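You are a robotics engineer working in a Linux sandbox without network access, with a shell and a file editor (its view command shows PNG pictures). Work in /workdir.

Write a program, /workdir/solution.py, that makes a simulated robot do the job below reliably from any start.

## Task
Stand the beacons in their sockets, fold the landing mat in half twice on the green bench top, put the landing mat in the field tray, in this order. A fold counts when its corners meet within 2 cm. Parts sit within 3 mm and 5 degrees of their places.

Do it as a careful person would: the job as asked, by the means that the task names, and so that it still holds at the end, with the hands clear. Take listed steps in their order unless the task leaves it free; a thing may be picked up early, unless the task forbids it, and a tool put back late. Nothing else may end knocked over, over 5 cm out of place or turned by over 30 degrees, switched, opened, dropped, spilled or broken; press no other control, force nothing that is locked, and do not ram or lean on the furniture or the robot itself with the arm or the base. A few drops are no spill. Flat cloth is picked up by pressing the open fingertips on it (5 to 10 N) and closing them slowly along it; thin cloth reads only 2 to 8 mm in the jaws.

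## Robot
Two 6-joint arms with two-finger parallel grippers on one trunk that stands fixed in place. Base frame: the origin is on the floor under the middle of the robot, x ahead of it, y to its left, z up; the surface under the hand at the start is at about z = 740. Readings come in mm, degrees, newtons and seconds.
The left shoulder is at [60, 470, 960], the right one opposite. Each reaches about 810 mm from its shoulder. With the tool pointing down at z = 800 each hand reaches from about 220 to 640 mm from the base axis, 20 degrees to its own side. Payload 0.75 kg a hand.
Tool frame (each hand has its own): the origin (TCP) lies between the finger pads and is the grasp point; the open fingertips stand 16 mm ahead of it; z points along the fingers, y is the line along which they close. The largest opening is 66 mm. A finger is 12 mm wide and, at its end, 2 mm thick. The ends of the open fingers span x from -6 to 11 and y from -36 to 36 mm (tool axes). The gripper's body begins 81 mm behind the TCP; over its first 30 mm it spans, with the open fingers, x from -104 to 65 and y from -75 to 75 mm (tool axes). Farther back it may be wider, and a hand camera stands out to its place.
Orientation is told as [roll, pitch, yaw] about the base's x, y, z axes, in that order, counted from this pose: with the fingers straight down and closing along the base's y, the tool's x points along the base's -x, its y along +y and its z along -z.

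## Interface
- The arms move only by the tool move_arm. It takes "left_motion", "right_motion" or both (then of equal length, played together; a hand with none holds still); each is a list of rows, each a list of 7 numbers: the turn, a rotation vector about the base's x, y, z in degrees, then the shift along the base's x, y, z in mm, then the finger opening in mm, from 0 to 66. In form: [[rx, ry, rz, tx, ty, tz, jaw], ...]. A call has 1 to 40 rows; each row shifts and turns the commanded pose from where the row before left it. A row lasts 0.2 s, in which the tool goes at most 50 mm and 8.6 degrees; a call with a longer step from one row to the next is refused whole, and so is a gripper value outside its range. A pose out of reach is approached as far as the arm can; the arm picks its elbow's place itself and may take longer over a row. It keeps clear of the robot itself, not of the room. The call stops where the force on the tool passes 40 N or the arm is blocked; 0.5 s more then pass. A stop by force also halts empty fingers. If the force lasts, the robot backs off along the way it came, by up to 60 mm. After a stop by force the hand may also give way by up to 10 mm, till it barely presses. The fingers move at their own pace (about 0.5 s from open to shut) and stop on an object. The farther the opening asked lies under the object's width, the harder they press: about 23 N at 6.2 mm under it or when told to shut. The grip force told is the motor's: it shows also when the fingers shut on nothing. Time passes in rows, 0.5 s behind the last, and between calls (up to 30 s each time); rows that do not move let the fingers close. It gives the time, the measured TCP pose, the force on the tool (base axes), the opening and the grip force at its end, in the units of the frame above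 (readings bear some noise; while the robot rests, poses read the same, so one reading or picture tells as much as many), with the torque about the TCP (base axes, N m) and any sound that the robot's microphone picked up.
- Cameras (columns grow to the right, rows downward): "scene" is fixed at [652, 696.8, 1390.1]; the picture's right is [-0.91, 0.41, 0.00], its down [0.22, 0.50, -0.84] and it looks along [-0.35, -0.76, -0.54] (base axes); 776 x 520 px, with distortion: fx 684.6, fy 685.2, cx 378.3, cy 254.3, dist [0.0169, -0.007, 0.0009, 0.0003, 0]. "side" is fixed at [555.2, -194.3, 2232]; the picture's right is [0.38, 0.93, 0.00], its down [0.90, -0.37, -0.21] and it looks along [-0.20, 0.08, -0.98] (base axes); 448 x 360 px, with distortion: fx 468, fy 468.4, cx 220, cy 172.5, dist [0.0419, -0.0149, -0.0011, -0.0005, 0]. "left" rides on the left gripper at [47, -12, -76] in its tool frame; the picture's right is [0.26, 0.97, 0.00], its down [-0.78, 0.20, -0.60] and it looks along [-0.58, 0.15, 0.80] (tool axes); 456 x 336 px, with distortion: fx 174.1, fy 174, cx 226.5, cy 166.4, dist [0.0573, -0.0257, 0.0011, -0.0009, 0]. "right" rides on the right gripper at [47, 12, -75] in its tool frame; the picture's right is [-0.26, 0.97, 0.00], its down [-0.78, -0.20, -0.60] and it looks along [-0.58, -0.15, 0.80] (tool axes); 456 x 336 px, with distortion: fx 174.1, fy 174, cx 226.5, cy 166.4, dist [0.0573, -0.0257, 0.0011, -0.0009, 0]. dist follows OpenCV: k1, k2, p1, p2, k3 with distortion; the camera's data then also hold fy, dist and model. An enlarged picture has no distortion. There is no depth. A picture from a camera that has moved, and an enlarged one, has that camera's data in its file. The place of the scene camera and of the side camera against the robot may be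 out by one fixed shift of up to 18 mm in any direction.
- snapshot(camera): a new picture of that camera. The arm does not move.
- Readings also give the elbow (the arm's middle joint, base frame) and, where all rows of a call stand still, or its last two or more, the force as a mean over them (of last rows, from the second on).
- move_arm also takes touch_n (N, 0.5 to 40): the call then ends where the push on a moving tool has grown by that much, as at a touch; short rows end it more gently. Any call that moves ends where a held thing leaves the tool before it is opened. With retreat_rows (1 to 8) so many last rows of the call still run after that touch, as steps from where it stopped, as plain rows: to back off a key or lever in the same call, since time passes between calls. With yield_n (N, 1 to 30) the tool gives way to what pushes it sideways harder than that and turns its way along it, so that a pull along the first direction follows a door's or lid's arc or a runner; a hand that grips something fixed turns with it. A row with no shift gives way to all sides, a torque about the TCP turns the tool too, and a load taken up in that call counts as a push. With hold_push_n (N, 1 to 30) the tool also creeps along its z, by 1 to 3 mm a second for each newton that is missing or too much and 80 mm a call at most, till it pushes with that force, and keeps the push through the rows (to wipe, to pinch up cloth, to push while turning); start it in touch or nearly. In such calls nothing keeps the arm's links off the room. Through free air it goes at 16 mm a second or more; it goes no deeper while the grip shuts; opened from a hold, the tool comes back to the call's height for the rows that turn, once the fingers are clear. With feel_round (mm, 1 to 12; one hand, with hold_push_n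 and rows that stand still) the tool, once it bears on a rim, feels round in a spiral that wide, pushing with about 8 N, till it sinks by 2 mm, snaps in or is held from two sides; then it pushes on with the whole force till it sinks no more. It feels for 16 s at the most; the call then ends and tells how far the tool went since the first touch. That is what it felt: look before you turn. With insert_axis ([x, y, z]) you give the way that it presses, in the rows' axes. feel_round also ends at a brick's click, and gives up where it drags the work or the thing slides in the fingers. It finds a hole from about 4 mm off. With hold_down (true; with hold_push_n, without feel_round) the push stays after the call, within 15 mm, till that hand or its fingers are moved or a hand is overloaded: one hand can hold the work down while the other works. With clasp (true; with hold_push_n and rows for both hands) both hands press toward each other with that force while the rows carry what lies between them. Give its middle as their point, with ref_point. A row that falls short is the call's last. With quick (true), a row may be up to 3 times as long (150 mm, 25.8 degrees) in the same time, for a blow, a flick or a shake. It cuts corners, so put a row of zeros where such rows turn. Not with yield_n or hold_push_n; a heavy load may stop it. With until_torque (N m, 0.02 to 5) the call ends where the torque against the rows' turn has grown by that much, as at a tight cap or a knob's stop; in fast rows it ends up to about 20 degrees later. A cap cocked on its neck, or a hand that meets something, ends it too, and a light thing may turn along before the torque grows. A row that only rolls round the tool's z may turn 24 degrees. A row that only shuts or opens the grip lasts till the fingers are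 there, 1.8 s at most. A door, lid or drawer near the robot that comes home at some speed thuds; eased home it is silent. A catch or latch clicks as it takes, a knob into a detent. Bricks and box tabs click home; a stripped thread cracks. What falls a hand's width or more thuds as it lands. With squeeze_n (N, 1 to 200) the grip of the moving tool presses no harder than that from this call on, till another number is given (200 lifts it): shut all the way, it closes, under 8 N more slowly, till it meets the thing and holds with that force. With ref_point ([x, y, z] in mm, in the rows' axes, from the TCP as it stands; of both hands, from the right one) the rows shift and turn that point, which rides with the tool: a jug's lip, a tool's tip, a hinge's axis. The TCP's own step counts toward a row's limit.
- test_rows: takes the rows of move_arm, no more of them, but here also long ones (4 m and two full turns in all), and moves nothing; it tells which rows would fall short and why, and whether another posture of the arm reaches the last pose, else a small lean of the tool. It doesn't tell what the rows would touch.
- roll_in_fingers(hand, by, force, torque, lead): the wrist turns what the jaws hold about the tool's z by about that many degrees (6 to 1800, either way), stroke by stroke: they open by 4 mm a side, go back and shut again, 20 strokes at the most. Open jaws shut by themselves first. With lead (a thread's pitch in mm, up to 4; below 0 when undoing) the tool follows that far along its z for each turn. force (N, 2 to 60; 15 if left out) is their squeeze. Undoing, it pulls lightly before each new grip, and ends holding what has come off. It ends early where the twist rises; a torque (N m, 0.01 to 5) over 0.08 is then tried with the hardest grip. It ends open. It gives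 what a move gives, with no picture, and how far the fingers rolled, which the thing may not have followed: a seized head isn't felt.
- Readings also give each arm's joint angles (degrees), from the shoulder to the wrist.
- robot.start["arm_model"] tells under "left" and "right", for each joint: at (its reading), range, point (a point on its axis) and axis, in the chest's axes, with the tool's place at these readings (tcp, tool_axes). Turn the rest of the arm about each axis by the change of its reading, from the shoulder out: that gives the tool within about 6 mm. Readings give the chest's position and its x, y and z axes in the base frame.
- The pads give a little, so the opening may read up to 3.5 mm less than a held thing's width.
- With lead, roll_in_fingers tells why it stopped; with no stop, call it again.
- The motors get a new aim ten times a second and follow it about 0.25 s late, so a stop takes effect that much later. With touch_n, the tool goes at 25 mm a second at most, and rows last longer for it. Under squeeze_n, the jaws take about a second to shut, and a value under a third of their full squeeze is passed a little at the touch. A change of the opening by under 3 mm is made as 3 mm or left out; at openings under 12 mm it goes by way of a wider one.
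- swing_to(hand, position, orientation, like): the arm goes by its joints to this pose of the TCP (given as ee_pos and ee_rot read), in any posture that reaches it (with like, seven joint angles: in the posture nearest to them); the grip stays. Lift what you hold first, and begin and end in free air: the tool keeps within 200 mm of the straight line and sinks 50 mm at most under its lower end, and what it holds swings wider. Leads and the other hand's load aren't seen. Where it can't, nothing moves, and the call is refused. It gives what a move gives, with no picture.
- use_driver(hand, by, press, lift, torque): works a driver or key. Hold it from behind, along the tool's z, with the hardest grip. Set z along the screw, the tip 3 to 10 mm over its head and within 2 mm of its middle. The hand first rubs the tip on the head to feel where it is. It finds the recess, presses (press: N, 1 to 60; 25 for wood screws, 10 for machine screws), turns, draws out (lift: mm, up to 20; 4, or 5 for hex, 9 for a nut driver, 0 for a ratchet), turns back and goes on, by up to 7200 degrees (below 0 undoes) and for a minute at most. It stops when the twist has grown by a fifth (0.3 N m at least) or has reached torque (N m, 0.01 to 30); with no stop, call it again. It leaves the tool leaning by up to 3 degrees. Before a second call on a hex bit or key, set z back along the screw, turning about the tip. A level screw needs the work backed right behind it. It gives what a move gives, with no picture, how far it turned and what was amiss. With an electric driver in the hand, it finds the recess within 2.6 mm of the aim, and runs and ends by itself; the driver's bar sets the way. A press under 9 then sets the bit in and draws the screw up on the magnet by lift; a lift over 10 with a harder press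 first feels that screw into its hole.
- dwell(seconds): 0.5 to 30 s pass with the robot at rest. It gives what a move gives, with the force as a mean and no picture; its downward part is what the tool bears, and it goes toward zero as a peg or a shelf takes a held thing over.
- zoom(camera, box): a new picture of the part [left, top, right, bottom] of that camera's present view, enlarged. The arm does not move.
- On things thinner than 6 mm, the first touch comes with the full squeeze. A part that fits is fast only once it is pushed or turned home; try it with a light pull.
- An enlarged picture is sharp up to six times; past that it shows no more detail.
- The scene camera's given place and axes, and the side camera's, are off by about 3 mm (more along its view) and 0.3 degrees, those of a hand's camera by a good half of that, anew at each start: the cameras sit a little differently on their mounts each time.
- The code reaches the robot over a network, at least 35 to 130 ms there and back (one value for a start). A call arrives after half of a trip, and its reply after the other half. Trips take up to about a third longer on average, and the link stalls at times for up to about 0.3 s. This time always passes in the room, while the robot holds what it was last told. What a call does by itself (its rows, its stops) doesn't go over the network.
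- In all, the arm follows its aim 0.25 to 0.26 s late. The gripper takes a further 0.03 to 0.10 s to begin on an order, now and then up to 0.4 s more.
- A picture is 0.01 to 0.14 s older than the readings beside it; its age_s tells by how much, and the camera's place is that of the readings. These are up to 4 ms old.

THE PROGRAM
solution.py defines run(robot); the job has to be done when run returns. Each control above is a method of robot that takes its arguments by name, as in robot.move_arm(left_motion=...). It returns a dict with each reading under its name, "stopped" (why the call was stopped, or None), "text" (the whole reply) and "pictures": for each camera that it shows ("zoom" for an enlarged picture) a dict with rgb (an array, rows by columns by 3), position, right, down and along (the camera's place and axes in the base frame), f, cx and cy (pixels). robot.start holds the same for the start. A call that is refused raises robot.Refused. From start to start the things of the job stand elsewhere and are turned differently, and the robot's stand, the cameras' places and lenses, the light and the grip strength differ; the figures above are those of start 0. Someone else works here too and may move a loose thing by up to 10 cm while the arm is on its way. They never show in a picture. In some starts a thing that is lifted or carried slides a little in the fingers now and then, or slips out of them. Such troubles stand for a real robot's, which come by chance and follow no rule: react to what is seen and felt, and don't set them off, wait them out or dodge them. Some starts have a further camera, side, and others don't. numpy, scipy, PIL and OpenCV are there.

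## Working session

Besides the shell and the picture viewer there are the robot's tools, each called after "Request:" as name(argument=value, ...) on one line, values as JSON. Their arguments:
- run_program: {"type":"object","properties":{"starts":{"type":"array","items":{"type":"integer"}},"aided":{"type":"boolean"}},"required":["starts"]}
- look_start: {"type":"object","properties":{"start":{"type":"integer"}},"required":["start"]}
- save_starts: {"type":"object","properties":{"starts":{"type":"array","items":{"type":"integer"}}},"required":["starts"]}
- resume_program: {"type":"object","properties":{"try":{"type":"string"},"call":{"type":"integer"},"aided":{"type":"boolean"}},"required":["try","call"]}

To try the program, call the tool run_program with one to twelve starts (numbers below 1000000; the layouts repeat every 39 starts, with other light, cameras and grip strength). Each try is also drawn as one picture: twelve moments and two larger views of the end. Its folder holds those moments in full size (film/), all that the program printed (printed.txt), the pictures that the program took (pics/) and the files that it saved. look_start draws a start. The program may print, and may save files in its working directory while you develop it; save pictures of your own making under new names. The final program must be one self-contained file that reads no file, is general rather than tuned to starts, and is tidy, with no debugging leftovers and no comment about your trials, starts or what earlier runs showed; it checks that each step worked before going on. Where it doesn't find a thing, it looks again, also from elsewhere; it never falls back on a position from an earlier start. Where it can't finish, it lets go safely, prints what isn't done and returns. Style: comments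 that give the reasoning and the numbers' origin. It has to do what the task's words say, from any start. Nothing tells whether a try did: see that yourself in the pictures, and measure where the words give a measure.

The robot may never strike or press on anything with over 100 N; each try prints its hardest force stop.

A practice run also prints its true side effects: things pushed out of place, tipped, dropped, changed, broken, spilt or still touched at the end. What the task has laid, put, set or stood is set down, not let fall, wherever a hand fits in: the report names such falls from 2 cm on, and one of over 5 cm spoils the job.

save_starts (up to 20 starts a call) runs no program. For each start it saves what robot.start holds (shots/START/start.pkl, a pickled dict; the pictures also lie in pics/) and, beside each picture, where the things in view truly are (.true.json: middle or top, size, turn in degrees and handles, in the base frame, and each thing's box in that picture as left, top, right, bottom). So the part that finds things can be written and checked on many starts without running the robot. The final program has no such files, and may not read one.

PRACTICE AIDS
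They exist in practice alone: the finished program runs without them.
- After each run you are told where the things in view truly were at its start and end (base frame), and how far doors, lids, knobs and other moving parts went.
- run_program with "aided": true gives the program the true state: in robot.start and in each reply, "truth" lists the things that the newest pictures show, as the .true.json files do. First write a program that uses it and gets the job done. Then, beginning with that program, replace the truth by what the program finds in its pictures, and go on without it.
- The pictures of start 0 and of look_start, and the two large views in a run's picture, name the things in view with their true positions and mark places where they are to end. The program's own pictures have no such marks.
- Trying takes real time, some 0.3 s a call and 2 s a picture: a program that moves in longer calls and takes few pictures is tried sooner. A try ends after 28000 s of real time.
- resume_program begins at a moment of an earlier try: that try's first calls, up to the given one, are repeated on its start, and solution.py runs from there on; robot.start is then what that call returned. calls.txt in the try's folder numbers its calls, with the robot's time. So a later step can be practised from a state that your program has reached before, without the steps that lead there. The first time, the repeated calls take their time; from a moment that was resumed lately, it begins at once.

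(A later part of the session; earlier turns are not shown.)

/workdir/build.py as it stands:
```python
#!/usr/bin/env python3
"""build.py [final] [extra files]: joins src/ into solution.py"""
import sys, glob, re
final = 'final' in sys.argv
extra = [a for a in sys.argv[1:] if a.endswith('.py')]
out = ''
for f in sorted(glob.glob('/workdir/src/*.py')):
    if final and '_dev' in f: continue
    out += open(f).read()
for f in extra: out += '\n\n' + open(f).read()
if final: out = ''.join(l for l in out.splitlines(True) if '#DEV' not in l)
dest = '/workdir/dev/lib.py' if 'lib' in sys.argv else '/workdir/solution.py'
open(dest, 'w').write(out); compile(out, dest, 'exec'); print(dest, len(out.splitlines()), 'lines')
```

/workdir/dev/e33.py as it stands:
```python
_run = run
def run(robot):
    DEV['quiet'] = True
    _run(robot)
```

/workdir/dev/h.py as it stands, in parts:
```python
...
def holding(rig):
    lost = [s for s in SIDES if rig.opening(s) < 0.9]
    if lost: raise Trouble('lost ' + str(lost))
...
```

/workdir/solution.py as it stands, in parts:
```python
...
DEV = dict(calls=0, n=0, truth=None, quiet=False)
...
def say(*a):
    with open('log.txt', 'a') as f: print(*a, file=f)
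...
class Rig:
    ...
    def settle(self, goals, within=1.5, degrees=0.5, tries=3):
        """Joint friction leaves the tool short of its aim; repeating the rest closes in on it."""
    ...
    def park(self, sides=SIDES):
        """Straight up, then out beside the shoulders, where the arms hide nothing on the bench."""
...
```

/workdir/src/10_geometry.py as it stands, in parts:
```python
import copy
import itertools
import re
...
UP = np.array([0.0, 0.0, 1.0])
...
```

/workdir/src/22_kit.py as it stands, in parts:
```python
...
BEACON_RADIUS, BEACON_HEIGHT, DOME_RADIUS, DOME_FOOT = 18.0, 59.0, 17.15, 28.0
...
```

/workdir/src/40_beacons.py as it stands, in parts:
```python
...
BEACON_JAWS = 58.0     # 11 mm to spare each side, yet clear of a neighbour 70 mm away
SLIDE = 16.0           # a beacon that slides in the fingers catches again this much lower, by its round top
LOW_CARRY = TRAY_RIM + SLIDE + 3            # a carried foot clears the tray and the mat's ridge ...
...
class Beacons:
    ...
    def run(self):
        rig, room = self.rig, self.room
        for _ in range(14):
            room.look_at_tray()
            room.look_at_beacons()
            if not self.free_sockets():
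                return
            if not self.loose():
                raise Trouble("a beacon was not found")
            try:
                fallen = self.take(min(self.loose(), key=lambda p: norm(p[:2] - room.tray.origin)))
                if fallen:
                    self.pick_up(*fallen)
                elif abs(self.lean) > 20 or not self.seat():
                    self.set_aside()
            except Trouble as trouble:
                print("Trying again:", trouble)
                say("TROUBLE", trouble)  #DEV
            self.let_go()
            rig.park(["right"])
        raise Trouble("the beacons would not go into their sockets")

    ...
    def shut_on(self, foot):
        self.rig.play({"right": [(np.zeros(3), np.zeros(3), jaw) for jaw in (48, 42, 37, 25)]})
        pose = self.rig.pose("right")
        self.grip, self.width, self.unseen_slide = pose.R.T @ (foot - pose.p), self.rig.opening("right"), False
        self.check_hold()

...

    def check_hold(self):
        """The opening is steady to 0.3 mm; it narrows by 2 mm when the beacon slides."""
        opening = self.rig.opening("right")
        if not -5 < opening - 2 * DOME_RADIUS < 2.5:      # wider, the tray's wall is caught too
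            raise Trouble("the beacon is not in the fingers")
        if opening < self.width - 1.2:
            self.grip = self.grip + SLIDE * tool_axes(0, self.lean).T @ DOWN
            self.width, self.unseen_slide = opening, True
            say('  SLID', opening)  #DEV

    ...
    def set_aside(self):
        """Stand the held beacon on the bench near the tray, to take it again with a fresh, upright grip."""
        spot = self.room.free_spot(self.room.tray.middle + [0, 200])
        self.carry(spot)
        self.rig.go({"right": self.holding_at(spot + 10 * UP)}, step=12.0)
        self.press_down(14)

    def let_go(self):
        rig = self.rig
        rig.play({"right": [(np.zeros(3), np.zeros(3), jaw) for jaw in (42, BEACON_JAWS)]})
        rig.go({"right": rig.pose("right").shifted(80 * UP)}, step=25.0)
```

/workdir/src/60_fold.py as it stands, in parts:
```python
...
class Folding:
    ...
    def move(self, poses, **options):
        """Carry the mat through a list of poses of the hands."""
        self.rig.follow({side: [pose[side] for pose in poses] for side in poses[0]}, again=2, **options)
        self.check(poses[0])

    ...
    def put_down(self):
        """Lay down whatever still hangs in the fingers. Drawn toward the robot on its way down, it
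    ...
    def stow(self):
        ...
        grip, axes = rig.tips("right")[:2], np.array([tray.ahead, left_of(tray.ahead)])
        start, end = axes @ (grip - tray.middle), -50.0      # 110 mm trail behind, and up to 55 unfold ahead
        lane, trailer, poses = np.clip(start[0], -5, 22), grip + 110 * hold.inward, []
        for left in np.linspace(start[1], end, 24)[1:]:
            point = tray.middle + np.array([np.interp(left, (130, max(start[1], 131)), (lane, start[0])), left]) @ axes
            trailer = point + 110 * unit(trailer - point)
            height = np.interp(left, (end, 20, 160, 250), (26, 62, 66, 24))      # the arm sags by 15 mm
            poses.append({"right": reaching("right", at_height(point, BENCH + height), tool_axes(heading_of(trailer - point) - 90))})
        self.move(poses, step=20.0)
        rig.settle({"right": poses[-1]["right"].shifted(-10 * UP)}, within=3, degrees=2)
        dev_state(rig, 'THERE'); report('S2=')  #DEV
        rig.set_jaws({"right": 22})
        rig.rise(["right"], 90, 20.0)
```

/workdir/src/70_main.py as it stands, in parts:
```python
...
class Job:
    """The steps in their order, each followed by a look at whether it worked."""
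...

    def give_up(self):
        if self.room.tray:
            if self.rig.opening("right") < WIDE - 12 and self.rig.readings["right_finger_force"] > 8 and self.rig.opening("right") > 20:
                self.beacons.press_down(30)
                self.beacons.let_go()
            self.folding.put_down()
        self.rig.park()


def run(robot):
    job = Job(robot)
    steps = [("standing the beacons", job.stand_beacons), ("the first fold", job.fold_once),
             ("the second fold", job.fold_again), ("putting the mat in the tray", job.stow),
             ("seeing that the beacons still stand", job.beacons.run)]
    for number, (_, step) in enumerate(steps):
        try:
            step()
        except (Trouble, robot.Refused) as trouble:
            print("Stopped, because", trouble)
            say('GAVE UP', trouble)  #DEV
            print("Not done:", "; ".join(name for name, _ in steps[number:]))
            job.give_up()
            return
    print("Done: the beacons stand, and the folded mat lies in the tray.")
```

```bash
cd /workdir && python3 - <<'E'
def sub(path, a, b):
    s = open(path).read(); assert s.count(a) == 1, (s.count(a), path, a[:60]); open(path, 'w').write(s.replace(a, b))
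B = 'src/40_beacons.py'; F = 'src/60_fold.py'; M = 'src/70_main.py'
sub(F, '''        self.move(poses, step=20.0)
        rig.settle({"right": poses[-1]''', '''        self.move(poses, step=12.0)
        rig.settle({"right": poses[-1]''')
sub(B, '''SLIDE = 16.0 ''', '''BEACON_GRIP = 25.0     # more than the 6.2 mm under its width that give the full squeeze
SLIDE = 16.0 ''')
sub(B, '(48, 42, 37, 25)', '(48, 42, 37, BEACON_GRIP)')
sub(B, '''                say("TROUBLE", trouble)  #DEV
''', '''                say("TROUBLE", trouble)  #DEV
                if self.holding():
                    self.set_aside()
''')
sub(B, '''    def check_hold(self):
        """The opening is steady to 0.3 mm; it narrows by 2 mm when the beacon slides."""
        opening = self.rig.opening("right")
        if not -5 < opening - 2 * DOME_RADIUS < 2.5:      # wider, the tray's wall is caught too
''', '''    def holding(self):
        """The pads give by up to 3.5 mm; an opening wider than the dome has caught the tray's wall too."""
        return self.rig.jaw["right"] == BEACON_GRIP and -5 < self.rig.opening("right") - 2 * DOME_RADIUS < 2.5

    def check_hold(self):
        """The opening is steady to 0.3 mm; it narrows by 2 mm when the beacon slides."""
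        opening = self.rig.opening("right")
        if not self.holding():
''')
s = open(M).read()
a = s.index('    def give_up(self):')
s = s[:a] + '''    def give_up(self):
        """Set down whatever is held, and take the hands away."""
        if self.beacons.holding():
            self.beacons.set_aside()
            self.beacons.let_go()
        elif self.room.tray:      # nothing is taken up before the tray is found
            self.folding.put_down()
        self.rig.park()


def run(robot):
    job = Job(robot)
    steps = [("standing the beacons", job.stand_beacons), ("the first fold", job.fold_once),
             ("the second fold", job.fold_again), ("putting the mat in the tray", job.stow),
             ("seeing that the beacons still stand", job.beacons.run)]
    for number, (_, step) in enumerate(steps):
        try:
            step()
        except Exception as trouble:      # whatever went wrong, nothing may stay in the fingers
            print("Stopped, because", trouble)
            import traceback; say('GAVE UP', trouble, '' if isinstance(trouble, Trouble) else traceback.format_exc())  #DEV
            print("Not done:", "; ".join(name for name, _ in steps[number:]))
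            with contextlib.suppress(Trouble, robot.Refused):
                job.give_up()
            return
    print("The beacons stand in their sockets, and the mat lies folded twice in the tray.")
    print("Its top layer hides the others, so how closely all four corners meet is not measured.")
'''
open(M, 'w').write(s)
sub('src/10_geometry.py', 'import copy\n', 'import contextlib\nimport copy\n')
E
cat dev/mock.py | head -70; grep -n "jaw\b" src/40_beacons.py | head -20; ./build.py final; head -30 solution.py; cat src/20_vision.py src/22_kit.py
```

```text
"""Dry run of the cloth code on an ideal robot with drawn pictures: catches typos only."""
import sys, os, pickle, numpy as np
os.makedirs('/tmp/mock', exist_ok=True); os.chdir('/tmp/mock'); os.system('rm -f *')
exec(open('/workdir/solution.py').read())
st = pickle.load(open('/workdir/shots/1/start.pkl', 'rb'))
SH = dict(flat=[(301, 219), (331, -110), (660, -80), (630, 250)], strip=[(318, 235), (318, -100), (473, -100), (473, 235)], drag=[(318, 55), (318, -180), (473, -180), (473, 55)], packet=[(318, 55), (318, -100), (473, -100), (473, 55)])
class Fake:
    class Refused(Exception): pass
    def __init__(s):
        s.start = dict(st); s.r = {k: v for k, v in st.items() if k != 'pictures'}; s.shape = 'flat'; s.start['truth'] = s.truth(); s.tq = 0
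        s.cam = {}
        for h in SIDES:
            p, R = s.pose(h); c = st['pictures'][h]
            s.cam[h] = R.T @ (np.array(c['position']) - p), np.array([c[k] for k in ('right', 'down', 'along')]) @ R
    def truth(s):
        q = SH[s.shape]; q = q if s.shape == 'flat' else [q[0], q[1], q[1], q[0]] if s.shape in ('strip', 'drag') else [q[0]] * 4
        return [dict(name='landing mat', own_corners=[[*p, 740] for p in q], top_z=750, lies_open=.5)]
    def pose(s, h): return np.array(s.r[h + '_ee_pos'], float), Rotation.from_euler('xyz', s.r[h + '_ee_rot'], degrees=True).as_matrix() @ FINGERS_DOWN
    def move_arm(s, left_motion=None, right_motion=None, **o):
        assert left_motion is None or right_motion is None or len(left_motion) == len(right_motion)
        for h, rows in zip(SIDES, (left_motion, right_motion)):
            if rows is None: continue
            assert 1 <= len(rows) <= 40; p, R = s.pose(h)
            for r in rows:
                assert norm(r[:3]) <= 8.6 and norm(r[3:6]) <= 50 and 0 <= r[6] <= 66, r
                p = p + r[3:6]; R = turn(r[:3]) @ R
            if 'hold_push_n' in o: p[2] = 740 - 16 * R[2, 2]
            w = np.array(rows[0][:3]); s.r[h + '_torque'] = list(-0.4 * unit(w) * (R[:, 2] @ np.cross(unit(w), UP) < 0))
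            s.r[h + '_ee_pos'] = list(p); s.r[h + '_ee_rot'] = list(Rotation.from_matrix(R @ FINGERS_DOWN).as_euler('xyz', degrees=True))
            s.r[h + '_opening'] = max(rows[-1][6], 1.7); s.r[h + '_finger_force'] = 16; n = len(rows)
        s.r['clock'] += 0.2 * n + 0.5
        if left_motion and right_motion and s.r['left_opening'] < 2:
            if s.shape == 'flat' and s.r['left_ee_pos'][2] > 1000: s.shape = 'strip'
        y = s.r['left_ee_pos'][1]
        if s.shape == 'strip' and s.r['left_opening'] < 2 and s.r['left_ee_pos'][1] < -150: s.shape = 'drag'
        if s.shape == 'drag' and s.r['right_opening'] > 5: s.shape = 'packet'
        return dict(s.r, stopped=None, text='')
    def dwell(s, seconds): return dict(s.r, stopped=None, text='')
    def draw(s, c):
        v = View(c); w, h = v.size; u, t = np.meshgrid(np.arange(w * 1.), np.arange(h * 1.)); P = v.on_plane(np.c_[u.ravel(), t.ravel()])[:, :2]
        q = np.array(SH[s.shape], float); d = np.min([(P - a) @ left_of(unit(b - a)) for a, b in zip(q, np.roll(q, -1, 0))], 0)
        im = np.where((d > 8)[:, None], [230, 105, 50], np.where((d > 0)[:, None], [60, 60, 62], np.where((P[:, 1] < 530)[:, None], [90, 125, 108], [120, 110, 100])))
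        return dict(c, rgb=im.reshape(h, w, 3).astype(np.uint8))
    def snapshot(s, camera):
        c = dict(st['pictures'][camera])
        if camera in SIDES:
            p, R = s.pose(camera); c['position'] = p + R @ s.cam[camera][0]; c['right'], c['down'], c['along'] = s.cam[camera][1] @ R.T
        return dict(pictures={camera: s.draw(c)}, truth=s.truth())
    def zoom(s, camera, box):
        c = dict(st['pictures'][camera]); k = c['rgb'].shape[1] / (box[2] - box[0]); c.update(f=c['f'] * k, fy=c['f'] * k, cx=(c['cx'] - box[0]) * k, cy=(c['cy'] - box[1]) * k, dist=[0] * 5)
        return dict(pictures={'zoom': s.draw(c)}, truth=s.truth())
def survey(self): self.rig.park(); self.rig.fixed_view(self.main); self.tray = Tray(np.array([273., -445]), way(0))
Room.survey = survey; Job.expect = lambda s, a, b: s.folding.look(); Job.in_tray = lambda s, m: True; Room.look_at_tray = lambda self: None; Beacons.run = lambda self: None; Beacons.check = lambda self: None
if 'STARTS' in globals():
    for n in map(int, sys.argv[1:] or [0]):
        which = lambda robot: STARTS[n]; run(Fake())
else: run(Fake())
120:        self.rig.play({"right": [(np.zeros(3), np.zeros(3), jaw) for jaw in (48, 42, 37, BEACON_GRIP)]})
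159:        return self.rig.jaw["right"] == BEACON_GRIP and -5 < self.rig.opening("right") - 2 * DOME_RADIUS < 2.5
253:            self.rig.play({"right": [(np.zeros(3), at_height(sideways, -drop), self.rig.jaw["right"])]})
272:        rig.play({"right": [(np.zeros(3), np.zeros(3), jaw) for jaw in (42, BEACON_JAWS)]})
/workdir/solution.py 1758 lines
import contextlib
import copy
import itertools
import re
from functools import cached_property
from typing import NamedTuple

import cv2
import numpy as np
from scipy.spatial.transform import Rotation

# Lengths are in mm, angles in degrees, forces in N; places are in the base frame.
BENCH = 740.0            # height of the bench top, from the task
TIP = 16.0               # the fingertips stand this far ahead of the TCP
WIDE = 66.0              # largest opening
UPPER_ARM, FOREARM, WRIST = 305.8, 300.0, 199.7   # link lengths, from the arm model
SHOULDER = {"left": np.array([60.0, 470.0, 960.0]), "right": np.array([60.0, -470.0, 960.0])}
STAND_FRONT, STAND_TOP = 173.0, 846.0             # the robot's own stand, triangulated in pictures
FINGERS_DOWN = np.diag([-1.0, 1.0, -1.0])         # tool axes at roll = pitch = yaw = 0
UP = np.array([0.0, 0.0, 1.0])


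class Pose(NamedTuple):
    """Place of a TCP and the tool's axes (as columns)."""
    p: np.ndarray
    R: np.ndarray

    def shifted(self, by):
        return Pose(self.p + by, self.R)



# ---------------------------------------------------------------- pictures

GREEN, ORANGE, YELLOW, AMBER = range(4)   # bench, mat, sockets, beacon domes


class View:
    """A picture with its camera. `blind` marks pixels that show the robot itself."""

    def __init__(self, picture, name=""):
        self.name = name
        self.rgb = np.asarray(picture["rgb"])
        self.eye = np.array(picture["position"], float)
        self.axes = np.array([picture["right"], picture["down"], picture["along"]], float)
        self.f = np.array([picture["f"], picture.get("fy", picture["f"])], float)
        self.centre = np.array([picture["cx"], picture["cy"]], float)
        self.dist = np.array(picture.get("dist", np.zeros(5)), float)
        self.size = np.array(self.rgb.shape[1::-1])
        self.blind = np.zeros(self.rgb.shape[:2], bool)

    def correct(self, R, shift, pivot):
        """Turn the camera about `pivot` and shift it."""
        self.eye = pivot + shift + R @ (self.eye - pivot)
        self.axes = self.axes @ R.T

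    def project(self, points):
        q = (np.asarray(points, float) - self.eye) @ self.axes.T
        x, y = (q[..., k] / np.maximum(q[..., 2], 1e-3) for k in (0, 1))
        k1, k2, p1, p2, k3 = self.dist
        r = np.minimum(x * x + y * y, 3.0)    # the lens model folds back outside the picture
        gain = 1 + r * (k1 + r * (k2 + r * k3))
        uv = np.stack([x * gain + 2 * p1 * x * y + p2 * (r + 2 * x * x),
                       y * gain + p1 * (r + 2 * y * y) + 2 * p2 * x * y], -1) * self.f + self.centre
        return np.where((q[..., 2:] > 5) & (np.abs(x) + np.abs(y) < 6)[..., None], uv, -1e4)

    def rays(self, uv):
        K = np.array([[self.f[0], 0, self.centre[0]], [0, self.f[1], self.centre[1]], [0, 0, 1]])
        flat = cv2.undistortPoints(np.array(uv, float).reshape(-1, 1, 2), K, self.dist).reshape(-1, 2)
        return np.c_[flat, np.ones(len(flat))] @ self.axes

    def on_plane(self, uv, z=BENCH):
        d = self.rays(uv)
        return self.eye + d * ((z - self.eye[2]) / np.minimum(d[:, 2], -1e-3))[:, None]

    def inside(self, uv, margin=2):
        return ((uv >= margin) & (uv <= self.size - 1 - margin)).all(-1)

    def sees(self, points):
        uv = self.project(points)
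        return self.inside(uv) & (self.sample(self.blind, uv) == 0)

    @staticmethod
    def sample(image, uv):
        uv = np.asarray(uv, np.float32)
        grid = uv.reshape(len(uv), -1, 2)
        got = cv2.remap(np.asarray(image, np.float32), grid[..., 0], grid[..., 1], cv2.INTER_LINEAR,
                        borderMode=cv2.BORDER_REPLICATE)
        return got.reshape(uv.shape[:-1] + image.shape[2:])

    @cached_property
    def smooth(self):
        return balanced(cv2.GaussianBlur(self.rgb.astype(np.float32), (0, 0), 0.8))

    @cached_property
    def masks(self):
        return colour_masks(self.smooth)

    @cached_property
    def levels(self):
        """For each colour a measure that is linear in the pixel, so its steepest step is the edge."""
        r, g, b = np.moveaxis(self.smooth, 2, 0)
        return [2 * g - r - b, r - g, (r + g) / 2 - b, r - b]

    def edges_along(self, colour, uv, normal, reach):
        """From each pixel, the distance along its normal to the nearest place where the colour
        ends (nan where there is none within reach)."""
        t = np.arange(-reach - 3, reach + 4.0)
        line = uv[:, None] + normal[:, None] * t[:, None]
        level, there = self.sample(self.levels[colour], line), self.sample(self.masks[colour], line) > 0.5
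        bad = (self.sample(self.blind, line) > 0) | ~self.inside(line, 1)
        step = level[:, :-2] - level[:, 2:]
        before, here, after = step[:, 1:-3], step[:, 2:-2], step[:, 3:-1]
        ok = ((here >= before) & (here > after) & (here > np.maximum(0.2 * level[:, :-6], 4))
              & (there[:, :-6] | there[:, 1:-5]) & ~(there[:, 5:-1] & there[:, 6:]) & ~bad[:, :-6] & ~bad[:, 6:])
        offset = t[3:-3] + 0.5 * (before - after) / np.minimum(before + after - 2 * here, -1e-6)
        best = np.where(ok, np.abs(offset), np.inf).argmin(1)
        rows = np.arange(len(uv))
        return np.where(ok[rows, best], offset[rows, best], np.nan)


def log_ratios(rgb):
    """u = log(green / red) and v = log(green / blue), which brightness leaves alone, and the brightness."""
    r, g, b = np.moveaxis(np.asarray(rgb, np.float32) + 8, -1, 0)
    return np.log(g / r), np.log(g / b), np.maximum(r, g)


def balanced(rgb):
    """The picture without its camera's colour cast. A cast moves all colours along u + v = 0, and
    the bench, at (0.30, 0.14) in neutral light, shows by how much."""
    u, v, top = log_ratios(rgb[::4, ::4])
    bench = (u + v > 0.27) & (u > 0) & (v > -0.2) & (v < 0.5) & (top > 42)
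    cast = np.median((u - v)[bench]) / 2 - 0.08 if bench.mean() > 0.03 else 0.0
    return rgb * np.exp([cast, 0.0, -cast], dtype=np.float32)


def colour_masks(rgb):
    """Colour classes: the bench lies at u + v = 0.44, the mat at (-0.75, 0.65), the domes at
    u = -0.44 and the sockets at u = -0.2, both with v over 0.7."""
    u, v, top = log_ratios(rgb)
    return [(u + v > 0.27) & (u > 0.08) & (v > -0.1) & (v < 0.4) & (top > 42),
            (u < -0.42) & (v > 0.25) & (v < -1.45 * u) & (top > 75),
            (u > -0.33) & (u < 0) & (v > 0.5) & (top > 55),
            (u <= -0.29) & (v > 0.5) & (v > -1.55 * u) & (top > 48)]


def finger_shadow(view, pose, opening):
    """Pixels of a hand's picture that its own fingers cover: hulls of the tapering fingers, with
    a margin for the camera's mount."""
    mask = np.zeros(view.rgb.shape[:2], np.uint8)
    hull = np.array([(x, y, z) for xs, ys, z in (((-7, 8), (-1, 3), 17), ((-14, 19), (-1, 27), -45),
                                                 ((-14, 19), (-1, 27), -80)) for x in xs for y in ys], float)
    for sign in (-1, 1):
        points = (hull + [0, opening / 2, 0]) * [1, sign, 1]
        q = (points @ pose.R.T + pose.p - view.eye) @ view.axes.T
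        uv = q[:, :2] / np.maximum(q[:, 2:], 4) * view.f + view.centre
        cv2.fillConvexPoly(mask, cv2.convexHull(np.clip(uv, -5e3, 5e3).astype(np.int32)), 1)
    return cv2.dilate(mask, np.ones((9, 9), np.uint8)) > 0


def arm_shadow(view, balls):
    """Pixels whose sight of the bench the arms or the stand cut off (worked out on a coarse grid)."""
    w, h = view.size
    u, v = np.meshgrid(np.arange(2, w, 4.0), np.arange(2, h, 4.0))
    cut = hidden(view.eye, view.on_plane(np.c_[u.ravel(), v.ravel()]), balls).reshape(u.shape)
    return cv2.resize(cut.astype(np.uint8), (int(w), int(h)), interpolation=cv2.INTER_NEAREST) > 0


# A mark is a point on an edge where a colour ends: x, y, foot and top height of the wall that it
# belongs to (equal for flat edges), the normal (x, y) out of the colour, and the colour.

def edge_marks(view, colour, spacing=5.0):
    """Marks for the edges of a colour in a picture, taken to lie on the bench."""
    mask = cv2.morphologyEx(view.masks[colour].astype(np.uint8), cv2.MORPH_OPEN, np.ones((3, 3), np.uint8))
    rims = [c[:, 0].astype(float) for c in cv2.findContours(mask, cv2.RETR_LIST, cv2.CHAIN_APPROX_NONE)[0]
            if len(c) > 60]
    if not rims:
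        return np.zeros((0, 7))
    uv = np.vstack(rims)
    run = np.vstack([np.roll(c, -3, 0) - np.roll(c, 3, 0) for c in rims])
    straight = norm(run) > 5
    uv, normal = uv[straight], left_of(run[straight]) / norm(run[straight])[:, None]
    offset = view.edges_along(colour, uv, normal, 3)
    found = np.isfinite(offset)
    if not found.any():
        return np.zeros((0, 7))
    uv, normal = uv[found] + normal[found] * offset[found, None], normal[found]
    points = view.on_plane(uv, BENCH + 0.5)
    outward = left_of((view.on_plane(uv + left_of(normal), BENCH + 0.5) - points)[:, :2])
    outward *= np.sign((outward * (view.on_plane(uv + normal, BENCH + 0.5) - points)[:, :2]).sum(1))[:, None]
    marks = np.c_[points, points[:, 2], outward / np.maximum(norm(outward), 1e-9)[:, None], np.full(len(uv), colour)]
    return marks[np.unique(np.round(marks[:, :2] / spacing), axis=0, return_index=True)[1]]


def marks_in_picture(view, marks):
    """The marks' points as the camera sees them (a wall's foot where its face shows, else its
    top), their pixels, their normals in the picture and the pixels per mm across them."""
    outward = np.c_[marks[:, 4:6], np.zeros(len(marks))]
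    facing = ((view.eye[:2] - marks[:, :2]) * outward[:, :2]).sum(1) > 0
    points = np.c_[marks[:, :2], np.where(facing == (marks[:, 6] != GREEN), marks[:, 2], marks[:, 3])]
    uv = view.project(points)
    normal = left_of(view.project(points + np.cross(UP, outward)) - uv)
    normal /= np.maximum(norm(normal), 1e-9)[:, None]
    scale = (normal * (view.project(points + outward) - uv)).sum(1)
    return points, uv, normal * np.sign(scale)[:, None], np.abs(scale)


class Fit(NamedTuple):
    """A camera's correction (turn vector, shift), its standard errors, and which marks were in
    sight and which of those were met."""
    turn: np.ndarray
    shift: np.ndarray
    spread: np.ndarray
    in_sight: np.ndarray
    met: np.ndarray


def locate(view, marks, pivot, doubt, reaches=(30, 24, 16, 10, 6, 4, 4), slack=1.0, first=(0, 0, 0)):
    """The correction of a view's camera that lays the marks on the picture's edges. `doubt` holds
    the prior errors of the turn and of the shift; `slack` is how far (mm) a good mark may be off."""
    view.masks, view.levels     # worked out once, before the view is copied
    start, x = copy.copy(view), np.r_[first, np.zeros(3)]
    prior = np.diag(1 / np.concatenate([np.broadcast_to(d, 3) for d in doubt])**2.0)
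    information = prior

    def moved(by):
        other = copy.copy(start)
        other.correct(turn(by[:3]), by[3:], pivot)
        return other

    for reach in reaches:
        points, uv, normal, scale = marks_in_picture(moved(x), marks)
        in_sight = view.inside(uv, 4) & (view.sample(view.blind, uv) == 0)
        offset = np.full(len(marks), np.nan)
        for colour in np.unique(marks[in_sight, 6]).astype(int):
            some = in_sight & (marks[:, 6] == colour)
            offset[some] = view.edges_along(colour, uv[some], normal[some], reach)
        met = np.isfinite(offset)
        if met.sum() < 10:
            met[:] = False
            break
        points, normal, goal = points[met], normal[met], (uv + normal * offset[:, None])[met]
        noise = np.hypot(0.5, slack * scale[met])
        for _ in range(4):
            now = moved(x).project(points)
            miss = ((goal - now) * normal).sum(1)
            J = np.stack([((moved(x + d).project(points) - now) * normal).sum(1) / 0.05 for d in 0.05 * np.eye(6)], 1)
            # Geman-McClure weights drop raised cloth and wrong matches; neighbouring marks err
            # alike, so each counts as a tenth of a measurement.
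            weight = 0.1 / noise**2 / (1 + (miss / np.maximum(noise, reach / 6))**2)**2
            information = J.T @ (J * weight[:, None]) + prior
            x = x + np.linalg.solve(information, J.T @ (weight * miss) - prior @ x)
        met[met] = np.abs(miss) < 2 * noise
    return Fit(x[:3], x[3:], np.sqrt(np.diag(np.linalg.inv(information))), in_sight, met)


class Plan:
    """The bench seen from straight above at 1 mm a pixel, pieced together from views; the first
    view that shows a place paints it."""

    def __init__(self, views, low, high, z=BENCH + 1):
        self.low = np.floor(low)
        x, y = np.meshgrid(*(np.arange(a, b) for a, b in zip(self.low, high)))
        points = np.dstack([x, y, np.full(x.shape, z)])
        self.rgb, self.known = np.zeros(points.shape, np.float32), np.zeros(x.shape, bool)
        for view in views:
            uv = view.project(points)
            new = view.inside(uv) & (view.sample(view.blind, uv) == 0) & ~self.known
            self.rgb[new] = view.sample(view.smooth, uv)[new]
            self.known |= new
        self.masks = [mask & self.known for mask in colour_masks(self.rgb)]

    def at(self, image, xy):
        return View.sample(image, np.asarray(xy) - self.low)


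def disc(radius):
    return cv2.getStructuringElement(cv2.MORPH_ELLIPSE, (2 * radius + 1, 2 * radius + 1))


def morph(mask, operation, radius):
    return cv2.morphologyEx(mask.astype(np.uint8), operation, disc(radius)) > 0


# ---------------------------------------------------------------- bench, beacons and tray in pictures

# Sizes measured in enlarged pictures.
BEACON_RADIUS, BEACON_HEIGHT, DOME_RADIUS, DOME_FOOT = 18.0, 59.0, 17.15, 28.0
SOCKET_PITCH, SOCKET_BORE, SOCKET_OUTSIDE = 72.0, 19.0, 23.0
TRAY_FLOOR, SOCKET_TOP, TRAY_RIM = BENCH + 4, BENCH + 19, BENCH + 28
TRAY_INSIDE, TRAY_WALL, SOCKETS_TO_MIDDLE = 240.0, 6.0, 153.0


def circle(count):
    return way(np.arange(count) * 360.0 / count).T


def lathe(profile):
    """Points on a round body, from (radius, height) pairs."""
    return np.vstack([np.c_[radius * circle(48), np.full(48, height)] for radius, height in profile])


DOME = lathe([(DOME_RADIUS, DOME_FOOT)] + [way(a) * DOME_RADIUS + [0, BEACON_HEIGHT - DOME_RADIUS]
                                           for a in range(0, 91, 10)])
BEACON = np.vstack([DOME, lathe([(BEACON_RADIUS, 0), (BEACON_RADIUS, DOME_FOOT)])])
DOME_MIDDLE = 43.0   # height above the foot that the middle of the dome's silhouette stands for
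GRIP_HEIGHT = 37.0   # of the TCP above the foot: the fingertips end 6 mm above a socket's rim


def blobs(mask, least):
    """Convex hulls of a mask's patches (which closes highlights and bores), with areas and middles."""
    found = []
    for rim in cv2.findContours(mask.astype(np.uint8), cv2.RETR_EXTERNAL, cv2.CHAIN_APPROX_SIMPLE)[0]:
        moments = cv2.moments(cv2.convexHull(rim))
        if moments["m00"] >= least:
            found.append((moments["m00"], np.array([moments["m10"], moments["m01"]]) / moments["m00"]))
    return found


def silhouette(view, points):
    return cv2.convexHull(view.project(points).astype(np.float32))


def shadow_of(view, points, margin=3):
    mask = np.zeros(view.blind.shape, np.uint8)
    cv2.fillConvexPoly(mask, np.round(silhouette(view, points)).astype(np.int32), 1)
    return morph(mask, cv2.MORPH_DILATE, margin)


def bench_marks(view):
    """Marks on the bench's own edges: those green edges that lie on the hull of all green."""
    count, labels, stats, _ = cv2.connectedComponentsWithStats(
        morph(view.masks[GREEN], cv2.MORPH_OPEN, 2).astype(np.uint8))
    large = [k for k in range(1, count) if stats[k, cv2.CC_STAT_AREA] > 0.02 * labels.size]
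    marks = edge_marks(view, GREEN, 12.0)
    if not large or not len(marks):
        return marks[:0]
    rim = cv2.convexHull(np.argwhere(np.isin(labels, large))[:, ::-1].astype(np.float32))
    hull = view.on_plane(rim[:, 0])[:, :2].astype(np.float32)
    depth = lambda xy: np.array([cv2.pointPolygonTest(hull, tuple(map(float, p)), True) for p in xy])
    here, inside = depth(marks[:, :2]), depth(marks[:, :2] - 20 * marks[:, 4:6])
    return marks[(np.abs(here) < 7) & (inside - here > 18)]


def find_domes(view):
    """Where on the bench beacons would stand to show the amber patches of a picture."""
    places = []
    for area, uv in blobs(morph(view.masks[AMBER] & ~view.blind, cv2.MORPH_OPEN, 1), 12):
        foot = view.on_plane(uv, BENCH + DOME_MIDDLE)[0] - DOME_MIDDLE * UP
        if foot[0] > STAND_FRONT and norm(foot) < 1400:
            share = area / max(cv2.contourArea(silhouette(view, foot + DOME)), 1)
            if 0.35 < share < 2.2:
                places.append(foot)
    return places


def fit_dome(view, foot, height_doubt):
    """The foot of an upright beacon, from its dome's outline; None if the outline doesn't match.
    One picture tells the height only by the dome's size, so it is tied to the guess."""
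    view = copy.copy(view)
    view.blind = np.zeros_like(view.blind)      # a held dome stands in front of the fingers
    normals, guess = circle(36), np.array(foot, float)
    foot, prior = guess.copy(), np.diag(1 / np.array([30.0, 30.0, height_doubt])**2)
    for reach in (16, 10, 6, 4, 3):
        points = foot + DOME[(view.project(foot + DOME) @ normals.T).argmax(0)]
        uv = view.project(points)
        offset = view.edges_along(AMBER, uv, normals, reach)
        met = np.isfinite(offset)
        if met.sum() < 10:
            return None
        J = np.stack([((view.project(points + d) - uv) * normals).sum(1) for d in np.eye(3)], 1)[met]
        weight = 1 / (1 + (offset[met] / max(1.0, reach / 3))**2)**2
        foot += np.linalg.solve(J.T @ (J * weight[:, None]) + prior,
                                J.T @ (weight * offset[met]) - prior @ (foot - guess))
    log_dome(view, foot, uv[met] + normals[met] * offset[met, None], offset[met])  #DEV
    return foot if (np.abs(offset[met]) < 1.5).sum() >= max(10, 0.7 * met.sum()) else None


def find_lying(view, near, tray):
    """The point GRIP_HEIGHT along a fallen beacon's axis and the level direction toward its dome;
    None if no beacon lies near there. Seen from above, only a fallen one shows its black base."""
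    floor = TRAY_FLOOR if tray.covers(near) else BENCH
    ignored = np.any([view.blind] + [shadow_of(view, wall, 1) for wall in tray.walls()], axis=0)
    domes = [view.on_plane(uv, floor + BEACON_RADIUS)[0]
             for _, uv in blobs(morph(view.masks[AMBER] & ~view.blind, cv2.MORPH_OPEN, 1), 60)]
    dome = min(domes, key=lambda p: norm((p - near)[:2]), default=None)
    if dome is None or norm((dome - near)[:2]) > 60:
        return None
    ways = circle(72)

    def pixels(alongs, acrosses):
        xy = np.stack([dome[:2] + a * ways + b * left_of(ways) for a in alongs for b in acrosses], 1)
        return view.project(np.dstack([xy, np.full(xy.shape[:2], dome[2])]))

    def darkness(uv):
        """The base is grey-black, with little over half the light of the tray's floor; shadows
        on the bench stay green."""
        u, v, light = log_ratios(view.sample(view.smooth, uv))
        dark = np.clip((0.9 - light / usual) / 0.25, 0, 1) * (np.abs(u + v) < 0.25)
        return (dark * (view.sample(ignored, uv) == 0)).mean(1)

    usual = np.percentile(log_ratios(view.sample(view.smooth, pixels([36], [0])))[2], 65)
    base = darkness(pixels((22, 28, 34, 39), (-13, -5, 5, 13)))
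    # Other dark things go on sideways; and the dome is square where the base joins it.
    score = (base - 0.5 * darkness(pixels((24, 34), (-26, 26)))
             + 0.5 * view.sample(view.masks[AMBER], pixels((8, 11, 14), (-14, 14))).mean(1))
    score = cv2.blur(np.tile(score, 3), (1, 5))[72:144, 0]
    say('  lying? %.2f %.2f' % (base[score.argmax()], score.max()))  #DEV
    if base[score.argmax()] < 0.5:
        return None
    weight = np.clip(score - 0.7 * score.max(), 0, None) * (ways @ ways[score.argmax()] > 0.5)
    axis = -unit(weight @ ways)
    return dome - (DOME_MIDDLE - GRIP_HEIGHT) * at_height(axis, 0), axis


class Tray(NamedTuple):
    """The middle socket's place and the level direction from it into the tray."""
    origin: np.ndarray
    ahead: np.ndarray

    @property
    def sockets(self):
        return [at_height(self.origin + k * SOCKET_PITCH * left_of(self.ahead), TRAY_FLOOR) for k in (-1, 0, 1)]

    @property
    def middle(self):
        return self.origin + SOCKETS_TO_MIDDLE * self.ahead

    def covers(self, xy, margin=0.0):
        d = np.asarray(xy)[..., :2] - self.middle
        along, across, half = d @ self.ahead, d @ left_of(self.ahead), TRAY_INSIDE / 2 + TRAY_WALL + margin
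        return (np.abs(across) < half) & (along < half) & (along > -half - 54)

    def walls(self):
        half = TRAY_INSIDE / 2
        return [np.array([at_height(self.middle + far * out + along * left_of(out), z) for far in (half, half + TRAY_WALL)
                          for along in (-half, half) for z in (BENCH, TRAY_RIM)])
                for out in (self.ahead, -self.ahead, left_of(self.ahead), -left_of(self.ahead))]

    def marks(self):
        """The rings' outer and inner walls, and the three outer walls that stand on the bench."""
        rows = [[*(socket[:2] + radius * out), TRAY_FLOOR, SOCKET_TOP, *(sense * out), YELLOW]
                for socket in self.sockets for radius, sense in ((SOCKET_OUTSIDE, 1), (SOCKET_BORE, -1))
                for out in circle(20)]
        rows += [[*(self.middle + (TRAY_INSIDE / 2 + TRAY_WALL) * out + along * left_of(out)), BENCH, TRAY_RIM, *-out, GREEN]
                 for out in (self.ahead, left_of(self.ahead), -left_of(self.ahead)) for along in range(-110, 111, 11)]
        return np.array(rows)


def find_tray(view, low, high):
    """The tray, roughly, by the row of three yellow rings that fits the plan best."""
    plan = Plan([view], low, high, SOCKET_TOP - 2)
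    r, g, b = np.moveaxis(plan.rgb, 2, 0)
    yellow = np.clip((np.minimum(r, g) - b) / (np.maximum(r, g) + 10), 0, 0.35)
    ring, around = np.zeros((2, 71, 71), np.float32)
    cv2.circle(ring, (35, 35), int((SOCKET_BORE + SOCKET_OUTSIDE) / 2), 1, 3)
    cv2.circle(around, (35, 35), int(SOCKET_OUTSIDE) + 7, 1, 3)
    score = cv2.GaussianBlur(cv2.filter2D(yellow, -1, ring / ring.sum() - around / around.sum()), (0, 0), 1.5)
    best, tray = 0.04, None       # clean rings score 0.15 to 0.3, the mat's print under 0.03
    for ahead in way(np.arange(-70.0, 71)).T:
        ends = [cv2.warpAffine(score, np.c_[np.eye(2), k * SOCKET_PITCH * left_of(ahead)], score.shape[::-1])
                for k in (-1, 1)]
        row = (np.min([score, *ends], axis=0) + np.mean([score, *ends], axis=0)) / 2
        row[np.min([score, *ends], axis=0) < 0.02] = 0
        if row.max() > best:
            best, tray = row.max(), Tray(plan.low + np.unravel_index(row.argmax(), row.shape)[::-1], ahead)
    say('  tray score %.2f' % best)  #DEV
    return tray


def fit_tray(view, tray):
    """The tray's place on the bench that lays its marks on the picture's edges, or None. The
    camera is fitted to the tray, and the tray is then moved the opposite way."""
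    fit = locate(view, tray.marks(), at_height(tray.origin, BENCH), ((1e-3, 1e-3, 3.0), (6.0, 6.0, 1e-3)), (6, 4, 3, 3))
    if fit.met.sum() < max(30, 0.3 * fit.in_sight.sum()):
        return None
    back = turn(-fit.turn)[:2, :2]
    return Tray(tray.origin - back @ fit.shift[:2], back @ tray.ahead)
```

```bash
cd /workdir && ./build.py dev/e33.py && timeout 250 python3 dev/mock.py 2>&1 | tail -8; grep -E "^(AIM |RESPREAD|UNDER|F2 holds|GAVE|TROUBLE|F2=|IN=|L2=)" /tmp/mock/log.txt | cut -c1-160 | head -30; ./build.py final && timeout 250 python3 dev/mock.py 2>&1 | tail; python3 -m pyflakes solution.py 2>&1 | head
```

```text
/workdir/solution.py 1918 lines
Trying again: the pinch missed the lower layer
The beacons stand in their sockets, and the mat lies folded twice in the tray.
Its top layer hides the others, so how closely all four corners meet is not measured.
AIM left True [322, 235] nearest true [-3, -1] upper [-129, 5, 0]
AIM right True [319, -99] nearest true [-1, -2] upper [-127, -24, 0]
RESPREAD [3, 334]
AIM left True [322, 235] nearest true [-3, -1] upper [-129, 5, 0]
AIM right True [319, -99] nearest true [-1, -2] upper [-127, -24, 0]
AIM left True [321, 235] nearest true [-2, -1] upper [-67, 24, 0]
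AIM right True [318, -98] nearest true [0, -3] upper [-63, -21, 0]
AIM left True [321, 235] nearest true [-2, -1] upper [-42, 23, 0]
AIM right True [319, -99] nearest true [-1, -2] upper [-38, -22, 0]
AIM left True [321, 235] nearest true [-2, -1] upper [-24, 23, 0]
AIM right True [318, -98] nearest true [0, -3] upper [-21, -21, 0]
AIM left True [320, 235] nearest true [-1, -1] upper [-17, 23, 0]
AIM right True [319, -99] nearest true [-1, -2] upper [-13, -22, 0]
F2 holds [[343, -100], [460, -98]] [28, -8] [-5, 0] gap 20 spare [18, 17] stand 57
UNDER 1.00 [[-26, -30, -48], [-26, -30, -48]]
TROUBLE the pinch missed the lower layer
F2 holds [[343, -100], [460, -98]] [28, -8] [-5, 0] gap 20 spare [18, 17] stand 57
F2= [[0, 0, 0], [0, 0, 0], [0, 0, 0], [0, 0, 0]] at [318, 54] spread 0 flat 0 open 0.5
IN= [[0, 0, 0], [0, 0, 0], [0, 0, 0], [0, 0, 0]] at [318, 54] spread 0 flat 0 open 0.5
L2= [[0, 0, 0], [0, 0, 0], [0, 0, 0], [0, 0, 0]] at [318, 54] spread 0 flat 0 open 0.5
/workdir/solution.py 1758 lines
Trying again: the pinch missed the lower layer
The beacons stand in their sockets, and the mat lies folded twice in the tray.
Its top layer hides the others, so how closely all four corners meet is not measured.
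python3.13: No module named pyflakes
```

```bash
cd /workdir && ./build.py dev/e33.py
```

```text
/workdir/solution.py 1918 lines
```

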